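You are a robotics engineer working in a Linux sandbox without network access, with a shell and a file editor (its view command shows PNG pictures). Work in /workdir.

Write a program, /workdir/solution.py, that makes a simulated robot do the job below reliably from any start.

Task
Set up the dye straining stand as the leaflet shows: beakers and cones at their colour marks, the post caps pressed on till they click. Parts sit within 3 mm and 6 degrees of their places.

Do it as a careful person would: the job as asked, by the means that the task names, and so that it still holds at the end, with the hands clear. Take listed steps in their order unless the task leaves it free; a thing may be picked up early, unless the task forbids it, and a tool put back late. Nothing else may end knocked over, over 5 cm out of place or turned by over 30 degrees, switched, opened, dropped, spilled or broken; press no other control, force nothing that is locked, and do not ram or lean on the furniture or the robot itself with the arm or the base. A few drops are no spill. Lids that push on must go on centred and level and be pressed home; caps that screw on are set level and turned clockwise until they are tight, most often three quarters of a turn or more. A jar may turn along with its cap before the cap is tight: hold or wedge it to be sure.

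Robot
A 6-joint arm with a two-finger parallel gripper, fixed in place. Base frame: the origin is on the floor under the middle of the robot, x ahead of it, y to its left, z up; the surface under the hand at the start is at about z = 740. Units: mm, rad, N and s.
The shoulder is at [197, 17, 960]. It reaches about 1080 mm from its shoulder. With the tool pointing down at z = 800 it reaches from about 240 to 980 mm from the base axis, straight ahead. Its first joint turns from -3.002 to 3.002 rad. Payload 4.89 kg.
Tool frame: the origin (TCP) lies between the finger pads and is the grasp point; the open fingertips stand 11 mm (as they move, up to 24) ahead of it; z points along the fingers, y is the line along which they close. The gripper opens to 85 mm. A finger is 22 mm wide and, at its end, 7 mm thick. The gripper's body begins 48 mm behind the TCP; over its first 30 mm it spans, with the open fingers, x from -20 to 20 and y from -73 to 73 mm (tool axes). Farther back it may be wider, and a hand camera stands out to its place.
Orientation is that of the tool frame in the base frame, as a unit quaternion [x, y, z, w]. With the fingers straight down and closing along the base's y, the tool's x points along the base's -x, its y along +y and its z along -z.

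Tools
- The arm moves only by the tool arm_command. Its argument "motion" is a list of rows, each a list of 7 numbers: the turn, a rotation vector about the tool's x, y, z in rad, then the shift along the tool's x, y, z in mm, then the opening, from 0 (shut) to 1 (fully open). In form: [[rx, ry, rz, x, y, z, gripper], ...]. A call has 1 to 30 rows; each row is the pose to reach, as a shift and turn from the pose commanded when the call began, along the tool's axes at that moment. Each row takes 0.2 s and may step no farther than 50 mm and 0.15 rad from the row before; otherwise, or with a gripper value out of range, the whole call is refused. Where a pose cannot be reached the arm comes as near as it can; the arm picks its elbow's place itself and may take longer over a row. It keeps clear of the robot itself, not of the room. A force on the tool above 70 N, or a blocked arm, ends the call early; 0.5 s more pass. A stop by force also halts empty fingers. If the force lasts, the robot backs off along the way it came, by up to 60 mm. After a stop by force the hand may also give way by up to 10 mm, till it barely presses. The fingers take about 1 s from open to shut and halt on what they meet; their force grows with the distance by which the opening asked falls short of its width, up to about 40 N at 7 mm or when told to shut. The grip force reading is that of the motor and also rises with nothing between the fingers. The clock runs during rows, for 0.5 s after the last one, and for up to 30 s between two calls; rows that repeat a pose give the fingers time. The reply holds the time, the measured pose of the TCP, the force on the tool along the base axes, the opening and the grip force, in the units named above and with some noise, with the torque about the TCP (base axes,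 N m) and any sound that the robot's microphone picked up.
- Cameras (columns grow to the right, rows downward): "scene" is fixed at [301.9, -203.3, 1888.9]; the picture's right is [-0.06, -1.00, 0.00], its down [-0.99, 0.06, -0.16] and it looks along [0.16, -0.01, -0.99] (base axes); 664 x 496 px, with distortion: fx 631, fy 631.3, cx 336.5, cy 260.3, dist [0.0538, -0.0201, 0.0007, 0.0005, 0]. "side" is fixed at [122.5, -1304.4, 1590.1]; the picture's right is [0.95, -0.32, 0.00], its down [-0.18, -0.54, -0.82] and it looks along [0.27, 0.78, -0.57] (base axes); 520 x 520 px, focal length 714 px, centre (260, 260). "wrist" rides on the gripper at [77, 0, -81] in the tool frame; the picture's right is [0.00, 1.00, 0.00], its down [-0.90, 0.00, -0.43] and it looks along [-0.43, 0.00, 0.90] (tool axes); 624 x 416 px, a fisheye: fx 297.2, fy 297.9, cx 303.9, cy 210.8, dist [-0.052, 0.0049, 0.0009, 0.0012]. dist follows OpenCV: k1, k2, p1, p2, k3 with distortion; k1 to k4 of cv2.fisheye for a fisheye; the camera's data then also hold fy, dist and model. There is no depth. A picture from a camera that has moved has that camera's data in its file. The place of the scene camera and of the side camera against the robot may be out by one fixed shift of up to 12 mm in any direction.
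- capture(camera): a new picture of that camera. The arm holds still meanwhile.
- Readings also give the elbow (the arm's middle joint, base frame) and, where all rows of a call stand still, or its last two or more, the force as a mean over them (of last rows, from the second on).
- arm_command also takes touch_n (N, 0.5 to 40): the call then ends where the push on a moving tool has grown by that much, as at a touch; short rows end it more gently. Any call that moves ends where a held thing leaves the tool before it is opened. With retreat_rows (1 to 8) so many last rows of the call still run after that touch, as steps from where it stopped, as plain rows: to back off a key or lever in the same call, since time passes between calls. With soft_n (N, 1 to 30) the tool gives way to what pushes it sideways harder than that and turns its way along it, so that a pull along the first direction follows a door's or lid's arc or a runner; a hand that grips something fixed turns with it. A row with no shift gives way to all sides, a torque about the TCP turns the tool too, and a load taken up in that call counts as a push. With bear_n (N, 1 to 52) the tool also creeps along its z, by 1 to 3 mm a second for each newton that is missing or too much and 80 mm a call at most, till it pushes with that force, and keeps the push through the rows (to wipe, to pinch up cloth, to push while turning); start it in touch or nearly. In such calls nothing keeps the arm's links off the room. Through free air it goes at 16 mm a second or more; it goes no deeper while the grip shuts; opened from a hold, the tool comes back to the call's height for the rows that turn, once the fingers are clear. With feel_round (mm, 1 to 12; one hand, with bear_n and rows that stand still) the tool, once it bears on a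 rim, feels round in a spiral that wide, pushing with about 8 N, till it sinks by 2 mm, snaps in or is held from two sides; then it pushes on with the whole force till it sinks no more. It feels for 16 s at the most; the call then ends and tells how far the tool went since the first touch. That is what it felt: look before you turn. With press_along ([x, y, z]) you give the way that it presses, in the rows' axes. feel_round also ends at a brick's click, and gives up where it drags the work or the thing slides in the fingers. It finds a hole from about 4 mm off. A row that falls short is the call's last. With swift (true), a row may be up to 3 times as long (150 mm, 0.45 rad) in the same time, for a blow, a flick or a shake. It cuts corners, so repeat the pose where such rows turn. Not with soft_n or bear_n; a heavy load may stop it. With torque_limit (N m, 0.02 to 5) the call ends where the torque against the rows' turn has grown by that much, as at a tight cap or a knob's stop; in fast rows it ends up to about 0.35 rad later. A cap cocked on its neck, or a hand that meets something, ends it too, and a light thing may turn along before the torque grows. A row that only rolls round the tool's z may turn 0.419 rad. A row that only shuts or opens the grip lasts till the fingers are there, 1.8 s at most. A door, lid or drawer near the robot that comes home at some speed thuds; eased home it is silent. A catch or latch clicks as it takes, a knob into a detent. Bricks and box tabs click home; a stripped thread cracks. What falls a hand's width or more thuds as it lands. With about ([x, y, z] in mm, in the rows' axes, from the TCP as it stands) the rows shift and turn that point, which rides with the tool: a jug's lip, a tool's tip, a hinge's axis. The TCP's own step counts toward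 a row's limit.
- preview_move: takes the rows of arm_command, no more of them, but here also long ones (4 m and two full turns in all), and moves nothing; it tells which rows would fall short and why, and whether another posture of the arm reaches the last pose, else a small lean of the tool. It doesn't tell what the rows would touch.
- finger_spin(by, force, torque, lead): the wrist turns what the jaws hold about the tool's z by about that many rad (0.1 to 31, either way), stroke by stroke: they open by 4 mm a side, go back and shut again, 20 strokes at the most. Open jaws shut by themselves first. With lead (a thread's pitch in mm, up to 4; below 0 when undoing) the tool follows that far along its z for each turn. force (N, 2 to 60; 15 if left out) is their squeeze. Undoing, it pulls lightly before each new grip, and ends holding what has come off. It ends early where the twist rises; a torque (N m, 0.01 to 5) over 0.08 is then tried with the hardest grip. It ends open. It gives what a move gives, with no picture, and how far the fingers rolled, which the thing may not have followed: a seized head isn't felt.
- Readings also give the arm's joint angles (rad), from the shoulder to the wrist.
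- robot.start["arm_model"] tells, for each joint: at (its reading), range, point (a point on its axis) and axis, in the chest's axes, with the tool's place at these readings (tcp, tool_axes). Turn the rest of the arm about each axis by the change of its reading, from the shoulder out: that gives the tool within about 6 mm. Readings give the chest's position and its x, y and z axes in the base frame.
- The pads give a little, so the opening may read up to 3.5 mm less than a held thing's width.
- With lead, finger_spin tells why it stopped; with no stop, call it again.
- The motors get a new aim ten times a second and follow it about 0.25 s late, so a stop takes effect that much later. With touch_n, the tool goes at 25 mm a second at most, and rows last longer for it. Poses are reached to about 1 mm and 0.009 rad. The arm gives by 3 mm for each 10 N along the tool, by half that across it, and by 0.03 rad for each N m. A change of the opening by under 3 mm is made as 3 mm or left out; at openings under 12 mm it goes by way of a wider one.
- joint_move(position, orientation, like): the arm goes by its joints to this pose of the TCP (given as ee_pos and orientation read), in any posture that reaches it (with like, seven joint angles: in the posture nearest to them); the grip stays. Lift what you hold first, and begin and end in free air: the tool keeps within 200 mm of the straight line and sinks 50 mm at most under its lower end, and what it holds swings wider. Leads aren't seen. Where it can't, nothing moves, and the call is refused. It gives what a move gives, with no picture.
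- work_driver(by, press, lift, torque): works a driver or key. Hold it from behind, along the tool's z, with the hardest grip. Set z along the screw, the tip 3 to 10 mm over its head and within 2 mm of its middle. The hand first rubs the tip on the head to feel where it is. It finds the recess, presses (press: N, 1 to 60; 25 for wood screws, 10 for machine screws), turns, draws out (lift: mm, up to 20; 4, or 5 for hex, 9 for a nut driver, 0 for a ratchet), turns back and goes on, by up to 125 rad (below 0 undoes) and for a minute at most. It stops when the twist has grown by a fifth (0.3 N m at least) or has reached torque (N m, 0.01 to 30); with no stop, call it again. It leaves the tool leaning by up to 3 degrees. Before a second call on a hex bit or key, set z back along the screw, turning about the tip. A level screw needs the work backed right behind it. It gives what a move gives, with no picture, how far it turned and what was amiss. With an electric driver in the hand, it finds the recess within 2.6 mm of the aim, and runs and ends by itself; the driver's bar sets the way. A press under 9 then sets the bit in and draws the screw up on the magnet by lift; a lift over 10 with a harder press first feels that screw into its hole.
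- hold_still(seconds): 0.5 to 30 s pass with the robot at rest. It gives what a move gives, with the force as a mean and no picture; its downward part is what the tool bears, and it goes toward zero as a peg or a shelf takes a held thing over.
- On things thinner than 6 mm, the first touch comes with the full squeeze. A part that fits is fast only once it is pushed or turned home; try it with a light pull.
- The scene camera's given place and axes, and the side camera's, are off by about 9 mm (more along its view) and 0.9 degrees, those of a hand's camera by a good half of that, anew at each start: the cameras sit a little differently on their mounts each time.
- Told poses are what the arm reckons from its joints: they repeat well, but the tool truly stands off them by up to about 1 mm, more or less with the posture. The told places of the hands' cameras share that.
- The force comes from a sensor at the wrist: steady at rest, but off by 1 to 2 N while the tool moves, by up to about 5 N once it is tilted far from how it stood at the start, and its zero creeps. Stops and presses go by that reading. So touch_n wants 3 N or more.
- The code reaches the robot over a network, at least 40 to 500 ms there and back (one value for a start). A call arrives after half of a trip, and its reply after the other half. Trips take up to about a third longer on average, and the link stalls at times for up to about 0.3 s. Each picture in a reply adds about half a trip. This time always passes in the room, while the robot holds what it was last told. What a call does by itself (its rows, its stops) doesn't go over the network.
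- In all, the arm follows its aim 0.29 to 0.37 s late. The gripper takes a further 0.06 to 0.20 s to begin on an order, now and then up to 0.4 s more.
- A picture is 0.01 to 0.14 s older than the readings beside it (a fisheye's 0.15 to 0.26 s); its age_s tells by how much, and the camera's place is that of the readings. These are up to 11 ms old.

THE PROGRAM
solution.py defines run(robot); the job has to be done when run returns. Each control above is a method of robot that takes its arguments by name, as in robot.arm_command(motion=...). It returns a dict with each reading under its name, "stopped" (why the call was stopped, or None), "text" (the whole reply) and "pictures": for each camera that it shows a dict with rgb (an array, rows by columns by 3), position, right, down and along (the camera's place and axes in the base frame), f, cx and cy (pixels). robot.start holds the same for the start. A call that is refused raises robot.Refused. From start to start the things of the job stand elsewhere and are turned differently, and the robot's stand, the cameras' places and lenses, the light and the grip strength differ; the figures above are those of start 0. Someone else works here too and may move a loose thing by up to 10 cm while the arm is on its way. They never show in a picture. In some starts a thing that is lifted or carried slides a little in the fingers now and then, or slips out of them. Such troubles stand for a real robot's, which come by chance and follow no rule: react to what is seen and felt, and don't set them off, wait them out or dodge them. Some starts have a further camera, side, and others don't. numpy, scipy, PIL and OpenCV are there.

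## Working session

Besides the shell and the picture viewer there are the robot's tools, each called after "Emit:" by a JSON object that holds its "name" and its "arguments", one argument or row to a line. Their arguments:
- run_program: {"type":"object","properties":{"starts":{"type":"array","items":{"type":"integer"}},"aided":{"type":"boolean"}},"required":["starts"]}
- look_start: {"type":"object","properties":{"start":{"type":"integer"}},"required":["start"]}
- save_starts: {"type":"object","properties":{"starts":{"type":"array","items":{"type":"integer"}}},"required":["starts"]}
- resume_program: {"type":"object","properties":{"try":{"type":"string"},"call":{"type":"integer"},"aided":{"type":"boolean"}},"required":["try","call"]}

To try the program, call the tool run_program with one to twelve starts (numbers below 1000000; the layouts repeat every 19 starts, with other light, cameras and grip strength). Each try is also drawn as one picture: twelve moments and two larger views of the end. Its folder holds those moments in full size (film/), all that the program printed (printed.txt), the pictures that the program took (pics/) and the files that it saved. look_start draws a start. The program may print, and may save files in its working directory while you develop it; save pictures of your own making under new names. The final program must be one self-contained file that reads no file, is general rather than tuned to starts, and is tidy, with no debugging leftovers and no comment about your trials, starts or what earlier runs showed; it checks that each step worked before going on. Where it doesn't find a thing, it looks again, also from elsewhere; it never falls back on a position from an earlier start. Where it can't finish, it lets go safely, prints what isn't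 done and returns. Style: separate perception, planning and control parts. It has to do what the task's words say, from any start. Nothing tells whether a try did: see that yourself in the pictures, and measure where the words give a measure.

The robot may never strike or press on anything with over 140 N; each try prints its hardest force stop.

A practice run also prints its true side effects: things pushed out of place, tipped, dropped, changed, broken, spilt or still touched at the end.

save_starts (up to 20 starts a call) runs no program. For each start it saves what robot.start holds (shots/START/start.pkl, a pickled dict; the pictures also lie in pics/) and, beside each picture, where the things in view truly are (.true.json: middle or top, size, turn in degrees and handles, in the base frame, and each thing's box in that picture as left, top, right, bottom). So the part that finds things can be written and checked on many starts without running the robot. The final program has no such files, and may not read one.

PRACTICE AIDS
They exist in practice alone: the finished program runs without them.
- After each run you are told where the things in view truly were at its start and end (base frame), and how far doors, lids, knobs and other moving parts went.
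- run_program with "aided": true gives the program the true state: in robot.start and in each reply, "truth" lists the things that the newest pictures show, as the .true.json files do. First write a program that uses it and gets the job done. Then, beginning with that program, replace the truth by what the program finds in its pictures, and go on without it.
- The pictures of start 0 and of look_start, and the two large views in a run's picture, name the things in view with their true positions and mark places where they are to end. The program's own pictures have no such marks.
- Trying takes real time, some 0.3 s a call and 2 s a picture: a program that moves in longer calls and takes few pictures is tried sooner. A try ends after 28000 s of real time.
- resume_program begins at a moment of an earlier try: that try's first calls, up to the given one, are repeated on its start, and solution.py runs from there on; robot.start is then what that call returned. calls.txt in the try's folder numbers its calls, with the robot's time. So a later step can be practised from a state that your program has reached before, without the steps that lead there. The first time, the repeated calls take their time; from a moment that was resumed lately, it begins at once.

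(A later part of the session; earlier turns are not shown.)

```bash
cd /workdir && cat src/d_measure.py src/e_search.py
```

```text
# ======================================================================================
# Perception: cameras and the fitting of shapes to pictures
# ======================================================================================

NOMINAL_TILT = np.degrees(np.arcsin(0.43))
NOMINAL_MOUNT = shift(77, 0, -81) @ turn(Y, -NOMINAL_TILT) @ turn(Z, 90)


@dataclass(eq=False)
class Body:
    """A shape at a pose."""
    shape: Shape
    pose: np.ndarray

    @property
    def middle(self):
        return apply(self.pose, self.shape.middle)

    @property
    def axis(self):
        return self.pose[:3, 2]

    @property
    def skin(self):
        return apply(self.pose, self.shape.skin)

    @property
    def bottom(self):
        return self.skin[:, 2].min()

    @property
    def top(self):
        return self.skin[:, 2].max()

    def distance(self, points):
        return self.shape.distance(apply(inverse(self.pose), points))

    def near(self, place, reach):
        return np.linalg.norm(self.middle - place) < self.shape.radius + reach

    def at(self, new_pose):
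        return Body(self.shape, new_pose)


class View:
    """One picture of the hand camera, with the pose that the tool had."""

    def __init__(self, picture, mount, opening):
        told = pose(picture["position"], np.column_stack([picture[k] for k in ("right", "down", "along")]))
        told[:3, :3] = Rotation.from_matrix(told[:3, :3]).as_matrix()
        self.tool = told @ inverse(NOMINAL_MOUNT)
        self.opening = opening
        self.focal = np.array([picture["f"], picture.get("fy", picture["f"])], float)
        self.centre = np.array([picture["cx"], picture["cy"]], float)
        self.bend = np.array(picture.get("dist", np.zeros(4)), float)
        self.fisheye = picture.get("model") == "fisheye"
        self.rgb = np.ascontiguousarray(picture["rgb"])
        self.image = cv2.GaussianBlur(self.rgb.astype(np.float32), (0, 0), 0.7)
        self.lit = self.lit_part()
        self.set_mount(mount)

    def set_mount(self, mount):
        self.mount = mount
        self.free = self.lit & ~self.hand_part()

    @property
    def camera(self):
        return self.tool @ self.mount

    def lit_part(self):
        """The picture less its border and the black corners outside the lens' circle."""
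        height, width = self.rgb.shape[:2]
        rows, columns = np.mgrid[:height, :width]
        reach = np.hypot(columns - self.centre[0], rows - self.centre[1])
        bright = cv2.blur(self.rgb.max(axis=2), (3, 3)) > 35
        lit = reach < np.percentile(reach[bright], 99.7) - 3 if bright.any() else bright
        lit[:3], lit[-3:], lit[:, :3], lit[:, -3:] = False, False, False, False
        return lit

    def hand_part(self):
        mask = np.zeros(self.rgb.shape[:2], np.uint8)
        for middle, half in finger_boxes(self.opening) + [PALM]:
            pixels = self.project(apply(self.tool, middle + (half + 1.2) * BOX_OUTLINE))
            cv2.fillConvexPoly(mask, cv2.convexHull(np.round(pixels).astype(np.int32)), 1)
        return mask > 0

    def project(self, points):
        local = apply(inverse(self.camera), points)
        across = np.maximum(np.hypot(local[..., 0], local[..., 1]), 1e-9)
        theta = np.minimum(np.arctan2(across, local[..., 2]), 1.5)
        k = self.bend
        if self.fisheye:
            t2 = theta ** 2
            radius = theta * (1 + t2 * (k[0] + t2 * (k[1] + t2 * (k[2] + t2 * k[3]))))
        else:
            radius = np.tan(theta)
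            radius = radius * (1 + k[0] * radius ** 2 + k[1] * np.minimum(radius, 1) ** 4)
        return local[..., :2] * (radius / across)[..., None] * self.focal + self.centre

    def shows(self, pixels):
        height, width = self.free.shape
        return self.free[np.clip(pixels[..., 1], 0, height - 1).astype(int),
                         np.clip(pixels[..., 0], 0, width - 1).astype(int)]


def sample(image, pixels, method=cv2.INTER_LINEAR):
    pixels = pixels.astype(np.float32)
    return cv2.remap(image, pixels[..., 0], pixels[..., 1], method, borderMode=cv2.BORDER_REPLICATE)


def hidden(points, eye, body, margin):
    """Which of the points the body hides from the eye, were it thicker by the margin."""
    into = inverse(body.pose)
    points, eye = apply(into, points), apply(into, eye)
    ways, lengths = unit(eye - points), np.linalg.norm(eye - points, axis=1)
    offset = body.shape.middle - points
    nearest = dot(offset, ways)
    inside = (body.shape.radius + max(margin, 0)) ** 2 - dot(offset, offset) + nearest ** 2
    chord = np.sqrt(np.maximum(inside, 0))
    gone, end = np.maximum(nearest - chord, 1.0), np.minimum(nearest + chord, lengths)
    out = np.zeros(len(points), bool)
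    live = np.flatnonzero(gone < end)
    while len(live):
        gap = body.shape.distance(points[live] + gone[live, None] * ways[live]) - margin
        out[live[gap < 0]] = True
        gone[live] += np.maximum(gap, 1.5)
        live = live[(gap >= 0) & (gone[live] < end[live])]
    return out


def fixed_edges(shape, eye, up):
    place, tangent, normal1, normal2, way1, way2, cue, kind = shape.samples.transpose(1, 0, 2)
    kind, sight = kind[:, 0], unit(eye - place)
    facing1, facing2 = dot(normal1, sight), dot(normal2, sight)
    crease = (facing1 > 0.12) & (facing2 > 0.12) & (kind == EDGE)
    rise1, rise2 = normal1 @ up, normal2 @ up
    first = np.where(crease, rise1 > rise2, facing1 >= facing2)
    way = np.where(first[:, None], way1, way2)
    lit = (np.where(first, rise1, rise2) > 0.6) & (kind == EDGE)
    brim = (np.maximum(rise1, rise2) > 0.8) & (np.abs(rise1 - rise2) > 0.3)
    keep = np.where(crease, brim, np.maximum(facing1, facing2) > 0.2)
    keep &= lit | (kind != EDGE) | (shape.wall is not None)
    keep |= kind == RIDGE
    cue = np.where((crease | (kind == RIDGE))[:, None], LIGHT, cue)
    shade = np.where(lit, shape.top, shape.wall or 0) * (kind == EDGE) * ~crease
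    return [f[keep] for f in (place, tangent, way, cue, shade, kind, crease)]


def limb_edges(shape, eye):
    x, y, radius, z, outward, upward = shape.limbs[:, :6].T
    across = np.hypot(eye[0] - x, eye[1] - y)
    cosine = (radius + (eye[2] - z) * outward / np.maximum(upward, 1e-6)) / np.maximum(across, 1e-6)
    keep = np.flatnonzero(np.abs(cosine) < 0.9)
    spread = np.arccos(cosine[keep])
    keep, spread = np.tile(keep, 2), np.concatenate([spread, -spread])
    bearing = np.arctan2(eye[1] - y, eye[0] - x)[keep] + spread
    out = np.stack([np.cos(bearing), np.sin(bearing), 0 * bearing], axis=1)
    place = np.stack([x, y, z], axis=1)[keep] + radius[keep, None] * out
    tangent = outward[keep, None] * out + upward[keep, None] * Z
    none = np.zeros(len(keep))
    return place, tangent, -out, shape.limbs[keep, 6:], none + (shape.wall or 0), none, none > 0


class Outline:
    """The edges of a body that face an eye, in the body's own frame."""

    def __init__(self, body, eye):
        into = inverse(body.pose)
        own_eye, up = apply(into, eye), into[:3, :3] @ Z
        pairs = zip(fixed_edges(body.shape, own_eye, up), limb_edges(body.shape, own_eye))
        self.body, self.eye = body, eye
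        self.place, self.tangent, self.way, self.cue, self.shade, self.kind, self.crease = map(np.concatenate, pairs)

    def keep(self, which):
        for name in ("place", "tangent", "way", "cue", "shade", "kind", "crease"):
            setattr(self, name, getattr(self, name)[which])

    def thin(self, most):
        self.keep(np.linspace(0, len(self.place) - 1, min(len(self.place), most)).astype(int))

    def drop_hidden(self, others=()):
        blockers = [] if self.body.shape.translucent else [(self.body, -0.45)]
        for other, margin in blockers + [(other, 1.2) for other in others]:
            self.keep(~hidden(apply(self.body.pose, self.place), self.eye, other, margin))

    def placed(self, at):
        """The samples' places at a pose, and the ways across them, square to the line of sight."""
        place = apply(at, self.place)
        across = unit(np.cross(self.tangent @ at[:3, :3].T, place - self.eye))
        return place, across * np.where(dot(across, self.way @ at[:3, :3].T) < 0, -1, 1)[:, None]


class Trace(Outline):
    """The part of an outline that one view shows."""

    def __init__(self, body, view, others=(), most=400):
        super().__init__(body, view.camera[:3, 3])
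        self.view = view
        self.keep(view.shows(view.project(apply(body.pose, self.place))))
        self.thin(most)
        self.drop_hidden(others)

    def responses(self, at, reach):
        """How strongly each edge shows at half-pixel steps across its expected place."""
        view = self.view
        place, across = self.placed(at)
        scale = view.focal[0] / np.linalg.norm(place - self.eye, axis=1)
        pixel = view.project(place)
        step = view.project(place + across / scale[:, None]) - pixel
        offsets = np.arange(-reach - 2.5, reach + 2.6, 0.5)
        pixels = pixel[:, None] + offsets[:, None] * step[:, None]
        colours = sample(view.image, pixels, cv2.INTER_CUBIC)
        cue, light = np.einsum("nkc,nc->nk", colours, self.cue), colours @ LIGHT
        response = cue[:, 6:-2] - cue[:, 2:-6]
        response = np.maximum(response, self.shade[:, None] * (light[:, 6:-2] - light[:, 2:-6]))
        ridge = self.kind == RIDGE
        response[ridge] = (light[:, 4:-4] - np.maximum(light[:, :-8], light[:, 8:]) / 2
                           - (light[:, :-8] + light[:, 8:]) / 4)[ridge] * 2
        response /= 0.12 * light.mean(axis=1, keepdims=True) + 5
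        return place, across, scale, offsets[4:-4], response * view.shows(pixels[:, 4:-4])

    def match(self, at, reach):
        """For each sample: place, way across, pixels per mm, offset of the edge found, and its weight."""
        place, across, scale, offsets, response = self.responses(at, reach)
        inner = response[:, 1:-1]
        peak = (inner >= response[:, :-2]) & (inner > response[:, 2:])
        merit = peak * np.sqrt(np.maximum(inner, 0)) / (1 + (offsets[1:-1] / reach) ** 2)
        rows, best = np.arange(len(place)), merit.argmax(axis=1) + 1
        before, top, after = (response[rows, best + k] for k in (-1, 0, 1))
        offset = offsets[best] + 0.25 * np.clip((after - before) / np.maximum(2 * top - before - after, 1e-6), -1, 1)
        return place, across, scale, offset, np.clip((top - 0.25) / 0.5, 0, 1) * (merit.max(axis=1) > 0)


def lever(place, across, scale, about):
    """How far each edge moves in the picture for a shift and a turn about a point."""
    return np.hstack([across, np.cross(place - about, across)]) * scale[:, None]


def trust(offset, weight, reach):
    return weight / (1 + (offset / (0.3 * reach)) ** 2) ** 2


@dataclass
class Sighting:
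    """A fitted body, the share of its visible edges that were found, and their number."""
    body: Body
    support: float
    count: int


def fit(body, views, others=(), shifts=(20, 20, 20), turns=(20, 20, 20), reaches=(7, 4, 2, 2), axes=np.eye(3)):
    """Moves the body till its edges lie on those of the pictures.

    Shifts (mm) and turns (degrees) say how far it may be off along the given axes.
    """
    frame = np.kron(np.eye(2), axes)
    prior = frame @ np.diag(1 / np.concatenate([shifts, np.radians(turns)]) ** 2) @ frame.T
    moved = np.zeros(6)
    for reach in reaches:
        traces = [Trace(body, view, others) for view in views]
        for _ in range(2):
            normal, pull, hits, count = prior.copy(), -prior @ moved, 0.0, 0
            for trace in traces:
                if len(trace.place) < 4:
                    continue
                place, across, scale, offset, weight = trace.match(body.pose, reach)
                rows, trusted = lever(place, across, scale, body.middle), trust(offset, weight, max(reach, 3))
                normal += rows.T @ (rows * trusted[:, None])
                pull += rows.T @ (trusted * offset)
                hits, count = hits + np.sum(weight / (1 + offset ** 4)), count + len(offset)
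            step = np.linalg.solve(normal, pull)
            moved += step
            body = body.at(nudged(body.pose, step, body.middle))
    return Sighting(body, hits / (count + 5), count)


def calibrate(base, views):
    """Finds the camera's true seat on the hand, together with the base's pose."""
    mount = views[0].mount
    prior = np.diag(np.concatenate([np.full(6, 1e-3), np.full(3, 0.1), np.full(3, 1e3)]))
    for reach in (14, 10, 7, 5, 3, 2, 2):
        traces = [Trace(base, view) for view in views]
        for _ in range(2):
            normal, pull = prior.copy(), np.zeros(12)
            for view, trace in zip(views, traces):
                if len(trace.place) < 4:
                    continue
                place, across, scale, offset, weight = trace.match(base.pose, reach)
                own = lever(place, across, scale, view.camera[:3, 3]) @ np.kron(np.eye(2), view.tool[:3, :3])
                rows = np.hstack([lever(place, across, scale, base.middle), -own])
                trusted = trust(offset, weight, max(reach, 3))
                normal += rows.T @ (rows * trusted[:, None])
                pull += rows.T @ (trusted * offset)
            step = np.linalg.solve(normal, pull)
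            base = base.at(nudged(base.pose, step[:6], base.middle))
            mount = nudged(mount, step[6:], mount[:3, 3])
            for view in views:
                view.set_mount(mount)
    return mount, base



# ======================================================================================
# Perception: searching pictures for a shape
# ======================================================================================

CELL, STRIDE, DIRECTIONS, UNSEEN = 2.0, 3.0, 16, 0.3


class Chart:
    """A view redrawn on a level plane, with maps of its edges by their direction."""

    def __init__(self, view, level, known=()):
        self.eye, self.level = view.camera[:3, 3], level
        self.reach = min(1.5 * (self.eye[2] - level), 560)
        steps = np.arange(-self.reach, self.reach, CELL)
        self.origin, self.size = self.eye[:2] + steps[0], len(steps)
        x, y = np.meshgrid(self.eye[0] + steps, self.eye[1] + steps, indexing="ij")
        pixels = view.project(np.stack([x, y, np.full_like(x, level)], axis=-1))
        image = sample(view.image, pixels)
        self.light = cv2.blur(image @ LIGHT.astype(np.float32), (5, 5))
        self.slopes = [cv2.Sobel(image, cv2.CV_32F, *order, scale=0.25) for order in ((0, 1), (1, 0))]
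        self.shown = view.shows(pixels).astype(np.uint8)
        for body in known:
            cells = np.round(self.cells(body.skin)).astype(np.int32)
            cv2.fillConvexPoly(self.shown, cv2.convexHull(cells[:, ::-1].copy()), 0)
        self.shown = cv2.erode(self.shown, np.ones((3, 3)), borderValue=0)
        self.maps = {}

    def spread(self, points):
        """By how much lengths at the points' heights grow on the plane."""
        return (self.eye[2] - self.level) / np.maximum(self.eye[2] - points[:, 2], 20)

    def cells(self, points):
        return (self.eye[:2] + (points[:, :2] - self.eye[:2]) * self.spread(points)[:, None] - self.origin) / CELL

    def edge_maps(self, cue, contrast):
        key = (*cue, contrast)
        if key not in self.maps:
            x, y = (slope @ np.float32(cue) / (contrast * self.light + 5) for slope in self.slopes)
            maps = []
            for a, b, _ in circle(DIRECTIONS).astype(np.float32):
                strength = np.clip(a * x + b * y - 0.8 * np.abs(a * y - b * x), 0, 1) * self.shown
                strength = cv2.blur(cv2.dilate(strength, np.ones((2, 2)), anchor=(0, 0)), (2, 2), anchor=(1, 1))
                strength = cv2.dilate(strength, cv2.getStructuringElement(cv2.MORPH_CROSS, (3, 3)))
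                maps.append(np.where(self.shown, strength, UNSEEN))
            self.maps[key] = (255 * np.array(maps)).astype(np.uint8).ravel()
        return self.maps[key]

    def scores(self, body, steps):
        """How well the body's outline shows, for each shift of it by steps along x and y."""
        outline = Outline(body, self.eye)
        outline.keep((outline.kind != RIDGE) & ~outline.crease)
        outline.thin(90)
        outline.drop_hidden()
        outline.thin(64)
        place, across = outline.placed(body.pose)
        cells = self.cells(place)
        along = self.cells(place + outline.tangent @ body.pose[:3, :3].T) - cells
        normal = along[:, ::-1] * (1, -1)
        normal *= np.sign(dot(normal, self.cells(place + across) - cells))[:, None]
        direction = np.floor(np.arctan2(normal[:, 1], normal[:, 0]) / (2 * np.pi) * DIRECTIONS).astype(int)
        moved = cells[:, :, None] + self.spread(place)[:, None, None] * steps / CELL
        moved = np.clip(moved + 0.5, 0, self.size - 1).astype(np.int32)
        rows = ((direction[:, None] % DIRECTIONS * self.size + moved[:, 0]) * self.size).astype(np.int32)
        total = np.zeros((len(steps), len(steps)))
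        looks = np.column_stack([outline.cue, outline.shade])
        for look in np.unique(looks, axis=0):
            same = (looks == look).all(axis=1)
            index = rows[same, :, None] + moved[same, 1, None, :]
            found = self.edge_maps(look[:3], body.shape.contrast).take(index)
            if look[3]:
                found = np.maximum(found, self.edge_maps(look[3] * LIGHT, body.shape.contrast).take(index))
            total += found.sum(axis=0, dtype=np.int32)
        return total / 255 / (len(place) + 3)

    def candidates(self, shape, rests, centre, reach):
        """Poses near the centre where the shape may lie, with their scores."""
        half = reach if shape.flat else 42.0
        steps = np.arange(-half - STRIDE, half + STRIDE + 0.1, STRIDE)
        count = int(np.ceil(reach / (2 * half) - 0.5))
        found = []
        for tile in centre[:2] + 2 * half * (np.array(list(np.ndindex(2 * count + 1, 2 * count + 1))) - count):
            if not shape.flat and np.linalg.norm(tile - self.eye[:2]) > 0.62 * self.reach:
                continue
            poses = [shift(*tile, self.level) @ rest for rest in rests]
            scores = np.array([self.scores(Body(shape, at), steps) for at in poses])
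            best = scores.max(axis=0)
            peaks = (best == cv2.dilate(best, np.ones((7, 7)))) & (best > UNSEEN + 0.08)
            for i, j in np.argwhere(peaks[1:-1, 1:-1]) + 1:
                found.append((best[i, j], shift(steps[i], steps[j]) @ poses[scores[:, i, j].argmax()]))
        return found


def resting(shape, tilt, headings, spins=(0,)):
    """Poses of the shape over the origin that touch the ground, tilted towards several sides."""
    poses = []
    for way in np.arange(headings) * 360 / headings:
        for spin in spins:
            at = turn(Z, way) @ turn(Y, tilt) @ turn(Z, spin)
            poses.append(shift(*-apply(at, shape.middle)[:2], -apply(at, shape.skin)[:, 2].min()) @ at)
    return poses


def ways_to_rest(shape):
    """Groups of poses in which the shape may be found, the likeliest first."""
    if shape.flat:
        return [resting(shape, 0, 1, np.arange(0, 360 / shape.symmetry, 2.5))]
    if shape.symmetry:
        return [resting(shape, 0, 1, np.arange(0, 90, 15)), resting(shape, shape.lying, 36)]
    upright = shift(z=shape.hanging) @ resting(shape, 0, 1)[0]
    return [[upright], resting(shape, 180, 1), resting(shape, shape.lying, 24), resting(shape, 18, 8)]


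def proposals(shape, rests, views, level, known=(), near=None, reach=150):
    """The distinct poses that the views suggest, best first: near a place or below each camera."""
    found = []
    for view in views:
        if view.camera[2, 3] > level + 60:
            centre, extent = (view.tool[:3, 3], 250) if near is None else (near, reach)
            found += Chart(view, level, known).candidates(shape, rests, centre, extent)
    kept = []
    for _, at in sorted(found, key=lambda option: -option[0]):
        body = Body(shape, at)
        if all(np.linalg.norm(body.middle - other.middle) > 8 for other in kept):
            kept.append(body)
    return kept


def nearest_views(body, views, count=3):
    return sorted(views, key=lambda view: np.linalg.norm(view.camera[:3, 3] - body.middle))[:count]


def read_marks(base, views):
    """The colours of the base's marks, in the order of its row."""
    tints = np.zeros((3, 3))
    for view in views:
        for k in range(3):
            pixels = view.project(apply(base.pose, [[(k - 1) * PITCH, v, DECK] for v in (MARK_ROW, MARK_ROW + 26)]))
            if view.shows(pixels).all():
                mark, white = sample(view.image, pixels[None])[0]
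                tints[k] += [CUES[colour] @ (mark / white) for colour in COLOURS]
    order = max(permutations(range(3)), key=lambda order: tints[range(3), order].sum())
    return [COLOURS[k] for k in order]
```

```bash
cd /workdir && cat src/f_scene.py
```

```text
# ======================================================================================
# Perception: what stands where
# ======================================================================================

SURE, LIKELY, GONE = 0.7, 0.52, 0.3     # shares of a body's edges that show in the pictures
PLAY = 0.4                              # of a part in its seat, at the least
LEAFLET_HALF = 330.0                    # half the width of the room that the leaflet takes behind the mat


def by_support(sighting):
    return sighting.support


def convincing(sighting):
    return sighting.count >= 25 and sighting.support >= (0.76 if sighting.body.shape.flat else LIKELY)


def find_base(view, level):
    """The base in one view, on a surface at about that level."""
    for rise in (0, -30, 30, -60, 60):
        for body in proposals(BASE, ways_to_rest(BASE)[0], [view], level + rise)[:2]:
            sighting = fit(body, [view])
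            if sighting.count > 150 and sighting.support > SURE:
                return sighting.body
    return None


def fit_held(held, view, others, squash, fresh):
    """Where the held part is. Unless it is freshly taken, it may have slid along the pads or swung between them.

    Squash is the share of its width that the grip leaves to it.
    """
    axes, pivot = view.tool[:3, :3], apply(view.tool, (fingertip(view.opening) - 6) * Z)
    seen = held.at(view.tool @ np.diag([1, squash, 1, 1]) @ inverse(view.tool) @ held.pose)
    best = steady = fit(seen, [view], others, (2, 0.3, 0.02), (0.3, 0.02, 0.3), (5, 3, 2), axes)
    crept = abs((steady.body.middle - seen.middle) @ axes[:, 0])
    if steady.support < 0.4 or crept > (3 if fresh else 0.6):
        lead = -0.02
        for drop, swing in product((0, 5, -4, 10), (0, 10, -10)):
            start = seen.at(nudged(seen.pose, np.concatenate([-drop * Z, np.radians(swing) * axes[:, 1]]), pivot))
            sighting = fit(start, [view], others, (3, 0.3, 1.5), (0.3, 3, 0.3), (10, 6, 3, 2), axes)
            if sighting.support > best.support + lead:
                best = sighting
            if best.support > SURE:
                break
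            lead = 0.06
    return Sighting(held.at(best.body.pose @ inverse(seen.pose) @ held.pose), best.support, best.count)


class Scene:
    """The bodies on the table by name, and which of them are seated in the stand."""

    def __init__(self, base):
        self.bodies = {"base": base}
        self.seated = {}
        self.level = base.pose[2, 3]
        self.table = self.level - MAT_HEIGHT
        self.mat = None

    @property
    def base(self):
        return self.bodies["base"]

    def others(self, *names):
        return [body for name, body in self.bodies.items() if name not in names]

    def loose(self, shape=None):
        return [name for name, body in self.bodies.items()
                if name not in (*self.seated, "base", "rack") and shape in (None, body.shape)]

    def ground(self, points, margin=0.0):
        """The height of the mat or the table under each point."""
        if self.mat is None:
            return np.full(np.shape(points)[:-1], self.level)
        on_mat = (np.abs(apply(inverse(self.mat.pose), points)[..., :2]) < MAT_HALF + margin).all(axis=-1)
        return np.where(on_mat, self.level, self.table)

    def find_mat(self, views):
        rests = [shift(z=-MAT_HEIGHT) @ turn(Z, yaw) for yaw in range(180)]
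        options = proposals(MAT, rests, views[:1], self.level, near=self.base.middle, reach=150)[:3]
        fits = [fit(body, views, self.others(), (20, 20, 0.01), (0.01, 0.01, 10)) for body in options]
        best = max(fits, key=by_support, default=None)
        if best and best.support > 0.4:
            self.mat = best.body

    def infer_rack(self):
        """The rack stands under the cones that hang in it."""
        cones = np.array([body.pose[:3, 3] for body in self.others()
                          if body.shape in CONES.values() and angle(body.axis, Z) < 10])
        if len(cones) == 3:
            along = np.linalg.svd(cones[:, :2] - cones[:, :2].mean(axis=0))[2][0]
            self.bodies["rack"] = Body(RACK, shift(*cones.mean(axis=0)[:2], self.level) @ turn(Z, heading(along)))

    def in_work_area(self, place):
        """Whether a place is on the mat or near it, and not where the leaflet stands."""
        if self.mat is None:
            return True
        along, behind = self.behind_mat(place)
        return -2 * MAT_HALF[1] - 150 < behind < (40 if along < LEAFLET_HALF else 150) and along < MAT_HALF[0] + 150

    def behind_mat(self, points):
        """How far points lie from the mat's middle along its length, and how far behind its far edge."""
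        local = apply(inverse(self.mat.pose), points)
        return np.abs(local[..., 0]), local[..., 1] * np.sign(self.mat.pose[0, 1]) - MAT_HALF[1]

    @staticmethod
    def gap(body, others):
        near = [other for other in others if other.near(body.middle, body.shape.radius + 5)]
        return min([other.distance(body.skin).min() for other in near], default=np.inf)

    def possible(self, body, others):
        """Whether a body could be there: borne by something and inside nothing."""
        gap = self.gap(body, others)
        borne = body.bottom > self.table - 5 and (gap < 5 or body.bottom < self.level + 10)
        return borne and gap > -4 and self.in_work_area(body.middle)

    def at_rest(self, body, eye):
        """The body turned to the nearest way to rest, and moved along the line of sight onto the ground."""
        tilt = min((0, body.shape.lying, 180), key=lambda option: abs(option - angle(body.axis, Z)))
        axis = (turn(Z, heading(body.axis)) @ turn(Y, tilt))[:3, 2]
        body = body.at(nudged(body.pose, np.append(0 * Z, rotation_vector(aligning(body.axis, axis))), body.middle))
        sight = body.middle - eye
        rise = self.ground(body.middle) + body.shape.hanging * (tilt == 0) - body.bottom
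        return body.at(pose(sight * rise / sight[2]) @ body.pose)

    def measure(self, body, views, others):
        """Fits a loose part. It rests plainly on the ground, unless it shows otherwise and has something to lean on."""
        views, shape = nearest_views(body, views), body.shape

        def fit_at_rest(start):
            start = self.at_rest(start, views[0].camera[:3, 3])
            return fit(start, views, others, (5, 5, 0.1), (0.03, 0.03, 10), (7, 4, 2, 2))

        free = fit(body, views, others, (8, 8, 4), (5, 5, 10))
        if free.support < SURE:
            free = max(free, fit(free.body, views, others, (8, 8, 4), (9, 9, 10)), key=by_support)
        rested = fit_at_rest(free.body)
        if shape.ambiguous and free.support > GONE:
            poses = resting(shape, 0, 1) + resting(shape, 180, 1) + resting(shape, shape.lying, 12)
            starts = [Body(shape, pose(free.body.middle - apply(at, shape.middle)) @ at) for at in poses]
            rival = max(map(fit_at_rest, starts), key=by_support)
            rested = rival if rival.support > rested.support + 0.04 else rested
        propped = np.ptp(self.ground(free.body.skin)) > 0 or self.gap(free.body, others) < 4 or self.mat is None
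        alike = angle(rested.body.axis, free.body.axis) < (2 if shape.flat else 6)
        return free if propped and free.support > rested.support + (0.08 if alike else 0.03) else rested

    def search(self, shape, views, others, near=None, raised=False):
        """The best sighting of a body of that shape that is none of the others; if raised, also on the stand."""
        best = None
        levels = [self.level] + [self.level + DECK + rise for rise in (0, SLAB, 107) if raised]
        for level, rests in product(levels, ways_to_rest(shape)):
            masks = others if level == self.level else ()
            options = proposals(shape, rests, views, level, masks, near)
            for body in [option for option in options if self.in_work_area(option.middle)][:5]:
                sighting = self.measure(body, views, others)
                if convincing(sighting) and self.possible(sighting.body, others):
                    best = max(best or sighting, sighting, key=by_support)
            if best and best.support > SURE:
                break
        return best

    def add_parts(self, steps, views):
        """Searches the views for the parts not yet known. Returns the shapes still missing."""
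        missing = []
        for shape in (BRIDGE, PLATE, *CONES.values(), SIEVE, POST, *BEAKERS.values(), PESTLE, CAP):
            wanted = sum(step.shape is shape for step in steps)
            while sum(body.shape is shape for body in self.others()) < wanted:
                sighting = self.search(shape, views, self.others())
                if sighting is None:
                    missing.append(shape)
                    break
                self.add(sighting.body)
            if "rack" not in self.bodies:
                self.infer_rack()
        return missing

    def add(self, body):
        name = next(name for k in range(99) if (name := f"loose {body.shape.name} {k}") not in self.bodies)
        self.bodies[name] = body
        return name

    def locate(self, name, views):
        """Measures a loose part again, wherever it has got to nearby. Tells whether it was found."""
        body, others = self.bodies[name], self.others(name)
        best = self.measure(body, views, others)
        if best.support < SURE or not convincing(best):
            found = self.search(body.shape, views, others, body.middle, raised=not convincing(best))
            if found and (found.support > best.support + 0.02 or not convincing(best)):
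                best = found
        if convincing(best):
            self.bodies[name] = best.body
        return convincing(best)

    def review(self, view, held=()):
        """Follows the loose parts that the view shows to have left their places."""
        for name in self.loose():
            body = self.bodies[name]
            if np.linalg.norm(body.middle[:2] - view.tool[:2, 3]) < 230 + body.shape.radius:
                others = self.others(name) + list(held)
                sighting = fit(body, [view], others, (1.5, 1.5, 0.5), (0.3, 0.3, 1), (3, 2))
                if sighting.count > 30 and sighting.support < (LIKELY if body.shape.flat else GONE):
                    found = self.search(body.shape, [view], others, body.middle)
                    if found:
                        self.bodies[name] = found.body

    def fit_stand(self, views, held=()):
        """Measures the base again and takes the seated parts along. Tells whether it was seen in place."""
        others = self.others("base") + list(held)
        sighting = fit(self.base, views, others, (2, 2, 0.3), (0.03, 0.03, 1), (5, 3, 2))
        if sighting.count > 60 and sighting.support < LIKELY:
            options = [body for body in proposals(self.base.shape, ways_to_rest(BASE)[0], views[-1:], self.level,
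                                                  near=self.base.middle)[:3]]
            fits = [fit(body, views[-1:], held, (9, 9, 0.3), (0.03, 0.03, 5)) for body in options]
            sighting = max(fits + [sighting], key=by_support)
        if sighting.support < 0.45:
            return sighting.count <= 60
        change = sighting.body.pose @ inverse(self.base.pose)
        for name in ("base", *self.seated):
            self.bodies[name] = self.bodies[name].at(change @ self.bodies[name].pose)
        return True

    def fit_seated(self, name, views, held=()):
        """Measures where a seated part stands within its play."""
        sighting = fit(self.bodies[name], views, self.others(name) + list(held),
                       (0.25, 0.25, 0.05), (0.02, 0.02, 0.3), (3, 2))
        if sighting.support > 0.45:
            self.bodies[name] = sighting.body

    def seat(self, step):
        """Where the part belongs: where its holders truly stand, but back towards the plan as far as its play allows."""
        planned = self.base.pose @ step.seat
        if step.holders == ("base",):
            return planned
        offsets = []
        for name in step.holders:
            meant = self.base.pose @ self.seated[name].seat
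            change = like_pose(self.bodies[name], meant) @ inverse(meant)
            point = planned[:3, 3] if self.bodies[name].shape.flat else meant[:3, 3]
            offsets.append(apply(change, point) - point)
        offset = np.mean(offsets, axis=0)
        offset -= unit(offset) * min(np.linalg.norm(offset), PLAY)
        swing = (offsets[-1] - offsets[0]) @ planned[:3, 1] / (2 * POST_REACH)
        return pose(offset) @ planned @ turn(Z, np.degrees(swing))

    def sits(self, name, step, views):
        """Whether the views show the part in its seat. Its pose is corrected either way."""
        others = self.others(name)
        body = Body(step.shape, like_pose(Body(step.shape, self.seat(step)), self.bodies[name].pose))
        swing = step.shape.radius / 20
        tight = fit(body, views, others, (0.6, 0.6, 0.4), (0.15, 0.15, 0.5), (3, 2, 2))
        free = fit(body, views, others, (3, 3, 3), (swing, swing, 3))
        sideways, upward, turning = misfit(free.body, body.pose)
        near = sideways < 2 and abs(upward) < 2.5 and turning < 3.5
        seated = max(tight.support, free.support) > 0.45 and (near or tight.support > free.support - 0.04)
        self.bodies[name] = body if seated else free.body
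        return seated

    def count_in(self, name, step, views):
        """Makes a loose part one of the stand's."""
        body = self.bodies.pop(name)
        self.bodies[step.name] = body.at(like_pose(body.at(self.seat(step)), body.pose))
        self.seated[step.name] = step
        for _ in range(2):
            self.fit_seated(step.name, views)


def like_pose(body, target):
    """Of the poses in which the body looks the same, the one turned most like the target."""
    seen = inverse(body.pose) @ target
    spin = np.degrees(np.arctan2(seen[1, 0] - seen[0, 1], seen[0, 0] + seen[1, 1]))
    if body.shape.symmetry:
        spin = np.round(spin * body.shape.symmetry / 360) * 360 / body.shape.symmetry
    return body.pose @ turn(Z, spin)


def misfit(body, seat):
    """How far a body is from a seat: sideways and upward in mm, and its turn in degrees."""
    offset = apply(inverse(seat), body.middle) - body.shape.middle
    return np.hypot(*offset[:2]), offset[2], apart(like_pose(body, seat), seat)[1]
```

```bash
cd /workdir && cat src/g_plan.py src/h_arm.py
```

```text
# ======================================================================================
# Planning
# ======================================================================================

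FULL_OPENING = 85.0
STEEPEST = 58.0                 # degrees that the tool may lean
DEAREST, NO_WAY = 90.0, np.inf  # the highest cost of a plan worth trying, and that of one that can't be


@dataclass
class Hold:
    """How a shape is taken."""
    width: float            # between the pads
    height: float           # of the grip on the shape
    depth: float            # how far the tips reach past that
    steepest: float = 33    # the most that the tool may lean as it seats the part
    soft: bool = False      # whether it gives in the grip


HOLDS = {PLATE: Hold(58, 6, 3.5), BRIDGE: Hold(58, 6, 3.5), POST: Hold(22, 86, 10), SIEVE: Hold(56.2, 16.5, 4.5),
         CAP: Hold(22, 8.5, 5.5, steepest=15), PESTLE: Hold(17.6, 78, 9),
         **{shape: Hold(48, 44, 10) for shape in BEAKERS.values()},
         **{shape: Hold(56.2, 61, 5.5, soft=True) for shape in CONES.values()}}


@dataclass
class Plan:
    """A part's way from where it is to a goal, in one grip."""
    grip: np.ndarray      # the tool's pose on the part
    start: np.ndarray     # the part's pose now
    goal: np.ndarray      # its pose when it is let go
    opening: float        # of the fingers as they come and go


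class Kinematics:
    """The arm's joints, as the robot describes them."""

    def __init__(self, start):
        model = {key: np.array(value, float) for key, value in start["arm_model"].items()}
        chest = pose(start["chest position"], np.array(start["chest axes"]).T)
        self.live = np.ptp(model["range"], axis=1) > 0
        self.home, self.limits = model["at"][self.live], model["range"][self.live]
        self.points, self.axes = apply(chest, model["point"][self.live]), unit(model["axis"][self.live]) @ chest[:3, :3].T
        self.tool = chest @ pose(model["tcp"], Rotation.from_matrix(model["tool_axes"].T).as_matrix())

    def chain(self, joints):
        """The joints' places and axes, and the tool's pose."""
        frame, points, axes = np.eye(4), [], []
        for point, axis, change in zip(self.points, self.axes, joints - self.home):
            points.append(apply(frame, point))
            axes.append(frame[:3, :3] @ axis)
            frame = frame @ nudged(np.eye(4), np.append(0 * Z, change * axis), point)
        return np.array(points), np.array(axes), frame @ self.tool

    def solve(self, target):
        """The joint angles for a pose in the arm's usual posture, well within its limits; or None."""
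        joints = self.home.copy()
        joints[0] += np.radians(heading(target[:3, 3] - self.points[0]) - heading(self.tool[:3, 3] - self.points[0]))
        joints[5] += joints[0] - self.home[0] + np.radians(heading(self.tool[:3, 1]) - heading(target[:3, 1]))
        for _ in range(30):
            points, axes, tool = self.chain(joints)
            error = np.append((target - tool)[:3, 3] / 300, rotation_vector(target @ inverse(tool)))
            if np.linalg.norm(error) < 2e-3:
                joints[5] = (joints[5] + np.pi) % (2 * np.pi) - np.pi
                spare = np.minimum(joints - self.limits[:, 0], self.limits[:, 1] - joints)
                return joints if (spare > (0.1, 0.1, 0.06, 0.1, 0.1, 0.17)).all() and joints[2] > 0.25 else None
            rates = np.vstack([np.cross(axes, tool[:3, 3] - points).T / 300, axes.T])
            change = rates.T @ np.linalg.solve(rates @ rates.T + 1e-3 * np.eye(6), error)
            joints += change / max(1, np.abs(change).max() / 0.5)
            joints[:5] = np.clip(joints[:5], *self.limits[:5].T)
        return None

    def links(self, joints):
        """Points along the forearm and the wrist."""
        points = self.chain(joints)[0][2:]
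        return np.linspace(points[:-1], points[1:], 6).reshape(-1, 3)


class Hand:
    """The room that the hand takes at some openings."""

    def __init__(self, *openings):
        boxes = HAND_BODY + [box for opening in openings for box in finger_boxes(opening)]
        self.middles, self.halves = (np.array(part, np.float32) for part in zip(*boxes))
        self.outline = (self.middles[:, None] + self.halves[:, None] * BOX_OUTLINE).reshape(-1, 3)

    def gap(self, tool, points):
        """The least distance to the points, if it is under 25 mm."""
        points = apply(inverse(tool), points).astype(np.float32)
        least = 25.0
        for middle, half in zip(self.middles, self.halves):
            close = points[np.abs(points[:, 2] - middle[2]) < half[2] + least]
            if len(close):
                least = min(least, box_distance(close, middle, half).min())
        return least


def pointing_down(x, y, z, yaw=0.0, pitch=0.0):
    return shift(x, y, z) @ turn(Z, yaw) @ turn(Y, 180 + pitch)


def lean(tool):
    """How far the fingers point off straight down, for one pose or many."""
    return np.degrees(np.arccos(np.clip(-tool[..., 2, 2], -1, 1)))


def backed_off(tool, body):
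    """The pose back along the tool's axis where the fingers are well above the body."""
    tip = apply(tool, fingertip(20) * Z)[2]
    return tool @ shift(z=-max(body.top + 28 - tip, 55) / max(-tool[2, 2], 0.75))


def spun_poses(body):
    """The poses in which the body looks the same; for a round one, 24 with some y axes level."""
    at, count = body.pose, body.shape.symmetry or 24
    if not body.shape.symmetry:
        slope = at[2, :2] if 3 < angle(body.axis, Z) < 177 else at[0, :2]
        at = at @ turn(Z, heading(slope))
    return [at @ turn(Z, 360 * k / count) for k in range(count)]


class Planner:
    """Chooses grips and ways that the arm can reach and that keep the hand off everything else."""

    def __init__(self, kinematics, scene, allowed):
        """Allowed asks the robot whether a pose keeps the arm clear of its own body."""
        self.kinematics, self.scene, self.allowed = kinematics, scene, allowed

    def off_ground(self, tools, hand):
        """At which of the poses the hand keeps above the mat and the table."""
        points = hand.outline @ tools[:, :3, :3].transpose(0, 2, 1) + tools[:, None, :3, 3]
        return (points[..., 2] - self.scene.ground(points, margin=4)).min(axis=1) > 1.2

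    def leaflet_cost(self, points):
        """The leaflet leans back behind the mat, and the hand had better stay in front of it."""
        if self.scene.mat is None:
            return 0.0
        along, behind = self.scene.behind_mat(points)
        height = points[:, 2] - self.scene.table
        return 0.5 * np.max((behind - 0.4 * height) * (along < LEAFLET_HALF) * (height < 260), initial=0)

    def cost(self, tool, body, hand, others, bound=NO_WAY):
        """What speaks against the hand coming to this pose on the body and leaving it again."""
        cost = 0.25 * lean(tool) + self.leaflet_cost(apply(tool, hand.outline))
        if cost >= bound:
            return NO_WAY
        near = [other for other in others if other.near(tool[:3, 3], 190)]
        points = np.concatenate([other.skin for other in near] + [np.zeros((1, 3))])
        back = backed_off(tool, body)
        gap = hand.gap(shift(z=9) @ tool, points)
        cost += 0.25 * max(0.0, 11 - gap) ** 2
        if cost >= bound or gap < 1.5 or hand.gap(tool, points) < 1.0 or hand.gap(tool, body.skin) < -1.5:
            return NO_WAY
        if lean(tool) > 5 and min(hand.gap(between(tool, back, share), points) for share in (0.3, 0.6, 1)) < 3:
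            return NO_WAY
        postures = [self.kinematics.solve(at) for at in (tool, back, shift(z=85) @ tool)]
        if any(joints is None for joints in postures) or np.ptp(postures, axis=0)[5] > 1:
            return NO_WAY
        links = self.kinematics.links(postures[0])
        if min([links[:, 2].min() - self.scene.level] + [other.distance(links).min() for other in others]) < 72:
            return NO_WAY
        elbows = np.array(postures)[:, 2]
        cost += 0.3 * abs(postures[0][5]) + 12 * max(0.0, 0.6 - elbows.min())
        if cost < bound and elbows.max() > 2.4 and not self.allowed(back, tool @ shift(z=6)):
            return NO_WAY
        return cost

    @staticmethod
    def grips(shape):
        """The tool's poses on a shape, each with the fingers' opening and a price for departing from the plain grip."""
        hold, out = HOLDS[shape], []
        tilts = np.arange(-30, 31, 6) if shape.flat else np.arange(-174, 181, 6)
        eases = np.arange(0, hold.depth + 0.6, 1.5)[:5]
        for tilt, ease, along in product(tilts, eases, (0, 37, -37) if shape.flat else (0,)):
            for side in (0, 2, -2, 4, -4, 6, -6) if abs(np.sin(np.radians(tilt))) > 0.4 else (0,):
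                tip = hold.depth - ease - fingertip(hold.width)
                grip = shift(along, 0, hold.height) @ turn(Y, 180 + tilt) @ shift(side, 0, tip)
                price = 1.5 * ease + 0.3 * abs(side) + 0.12 * abs(along)
                out += [(price + 2 * (7 - gap), grip, hold.width + 2 * gap) for gap in (7, 3.5)]
        return out

    def transfer(self, name, goals, steepest, shunned):
        """The best plan that takes a part to one of the goal poses, or None. Shunned tool poses have failed before."""
        body, others = self.scene.bodies[name], self.scene.others(name)
        starts, goals = np.array(spun_poses(body)), np.array(goals)

        def usable(poses, grip, hand, limit):
            tools = poses @ grip
            keep = (lean(tools) <= limit) & (np.abs(tools[:, 2, 1]) < 0.36)
            return poses[keep][self.off_ground(tools[keep], hand)]

        def best_of(poses, grip, hand, bound):
            best = (bound, None)
            for at in poses:
                tool = at @ grip
                doubt = 8.0 * sum(np.less(apart(tool, failed), (25, 25)).all() for failed in shunned)
                cost = doubt + self.cost(tool, body.at(at), hand, others, best[0] - doubt)
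                best = (cost, at) if cost < best[0] else best
            return best

        options = [(price, lean(starts @ grip).min(), lean(goals @ grip).min(), grip, opening)
                   for price, grip, opening in self.grips(body.shape)]
        hands = {opening: Hand(opening, HOLDS[body.shape].width) for opening in {option[4] for option in options}}
        best, plan = DEAREST, None
        for price, first, second, grip, opening in sorted(options, key=lambda o: o[0] + 0.25 * (o[1] + o[2])):
            if price + 0.25 * (first + second) >= best - 1.5:
                break
            if first > STEEPEST or second > steepest:
                continue
            hand = hands[opening]
            firsts, seconds = usable(starts, grip, hand, STEEPEST), usable(goals, grip, hand, steepest)
            if len(firsts) and len(seconds):
                taking, start = best_of(firsts, grip, hand, best - price - 0.25 * second)
                if start is not None:
                    leaving, goal = best_of(seconds, grip, hand, best - price - taking)
                    if goal is not None:
                        best, plan = price + taking + leaving, Plan(grip, start, goal, opening)
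        return plan

    def free_spots(self, name):
        """Places on the mat with room around them, the best first."""
        body, frame = self.scene.bodies[name], (self.scene.mat or self.scene.base).pose
        grid = np.array([(x, y, 0) for x in range(-360, 361, 30) for y in range(-100, 101, 25)], float)
        spots = apply(frame, grid) * (1, 1, 0) + self.scene.level * Z
        room = np.min([other.distance(spots + 10 * Z) for other in self.scene.others(name)], axis=0)
        reach = np.linalg.norm(spots[:, :2] - self.kinematics.points[0, :2], axis=1)
        merit = np.minimum(room, 150) - 0.03 * np.linalg.norm(spots - body.middle, axis=1) - 0.3 * np.abs(reach - 520)
        chosen = []
        for k in np.argsort(-merit):
            if room[k] > body.shape.radius + 25 and all(np.linalg.norm(spots[k] - spot) > 80 for spot in chosen):
                chosen.append(spots[k])
        return chosen[:3]

    def regrip(self, name, shunned):
        """A plan that sets a part down where it can be taken better: upright, or else on its side."""
        body = self.scene.bodies[name]
        rests = [] if body.shape.hanging else [resting(body.shape, 0, 12 if body.shape.symmetry else 24)]
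        if angle(body.axis, Z) > 120:
            rests.append(resting(body.shape, body.shape.lying, 12, (0, 180)))
        for poses, spot in product(rests, self.free_spots(name)):
            plan = self.transfer(name, [pose(spot) @ at for at in poses], STEEPEST, shunned)
            if plan:
                return plan
        return None

    def route(self, start, joints, target, held=None):
        """Poses that lead up, across at a height that clears everything near, and down to the target."""
        goal = self.kinematics.solve(target)
        outline = np.concatenate([Hand(20, FULL_OPENING).outline] + ([held.skin[::7]] if held else []))
        turning = apart(start, target)[1] if goal is None else np.degrees(np.abs(goal - joints).max())
        count = int(max(np.linalg.norm((target - start)[:2, 3]) / 40, turning / 15)) + 1
        way = []
        for share in np.linspace(0, 1, count + 1):
            at = between(start, target, share)
            if goal is not None and 0 < share < 1:
                at[:3, :3] = self.kinematics.chain(joints + share * (goal - joints))[2][:3, :3]
            reach = 190 + (held.shape.radius if held else 0)
            tops = [body.top for body in self.scene.others() if body.near(np.append(at[:2, 3], body.middle[2]), reach)]
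            at[2, 3] = max(tops + [self.scene.level + 60]) + 22 - (outline @ at[2, :3]).min()
            way.append(at)
        heights = np.maximum([at[2, 3] for at in way], min(start[2, 3], target[2, 3]))
        for k, at in enumerate(way):
            at[2, 3] = max(heights - 25 * np.abs(np.arange(count + 1) - k))
        way[0][2, 3], way[-1][2, 3] = max(way[0][2, 3], start[2, 3]), max(way[-1][2, 3], target[2, 3])
        return way + [target]


# ======================================================================================
# Control: the arm
# ======================================================================================

GIVE = 0.36     # mm for each newton along the tool


class Arm:
    """Moves the tool to poses in the base frame and keeps the last readings."""

    def __init__(self, robot):
        self.robot, self.reading = robot, robot.start
        self.mount = NOMINAL_MOUNT
        self.bias = np.zeros(3)
        self.aim = self.measured
        self.grip = min(self.opening, FULL_OPENING)
        self.heard = ""

    @property
    def measured(self):
        axes = Rotation.from_quat(self.reading["orientation"]).as_matrix()
        return pose(np.array(self.reading["ee_pos"]) + self.bias, axes)

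    @property
    def opening(self):
        return self.reading["opening"]

    @property
    def force(self):
        return np.array(self.reading["force"])

    @property
    def joints(self):
        return np.array(self.reading["joint angles"])

    def rows_to(self, targets, step):
        rows, last = [], self.aim
        for target in targets:
            distance, turning = apart(last, target)
            count = int(max(distance / step, turning / 7.5)) + 1
            rows += [between(last, target, (k + 1) / count) for k in range(count)]
            last = target
        return rows

    def motion(self, poses):
        changes = [inverse(self.aim) @ at for at in poses]
        return [[*map(float, rotation_vector(c)), *map(float, c[:3, 3]), self.grip / FULL_OPENING] for c in changes]

    def could_follow(self, poses):
        return "fall short" not in self.robot.preview_move(motion=self.motion(poses[-30:]))["text"]

    def send(self, poses, **options):
        self.reading = self.robot.arm_command(motion=self.motion(poses), **options)
        self.heard += self.reading["text"]
        distance, turning = apart(self.measured, poses[-1])
        arrived = not self.reading["stopped"] and distance < 5 and turning < 2
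        self.aim = poses[-1] if arrived else self.measured
        return arrived

    def move(self, *targets, step=42.0, **options):
        """Goes through the poses in straight lines. Tells whether it got to the last one."""
        rows = self.rows_to(targets, step)
        return all(self.send(rows[k:k + 30], **options) for k in range(0, len(rows), 30))

    def set_grip(self, opening):
        self.grip = float(np.clip(opening, 0, FULL_OPENING))
        self.send([self.aim])

    def bear(self, force, rows, **options):
        """Pushes straight down with that force for some rows, then eases off where it got to."""
        self.send([self.aim] * rows, bear_n=force, press_along=[float(v) for v in -self.aim[2, :3]], **options)
        reached = self.measured
        self.aim = shift(z=-GIVE * max(self.force[2], 0)) @ reached
        self.move(reached, step=3)

    def look(self):
        """A picture from the hand at rest. The camera's told place is the finest reading of the tool's pose."""
        time.sleep(0.35)
        view = View(self.robot.capture(camera="wrist")["pictures"]["wrist"], self.mount, self.opening)
        self.bias = view.tool[:3, 3] - self.reading["ee_pos"]
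        self.aim = view.tool
        return view
```

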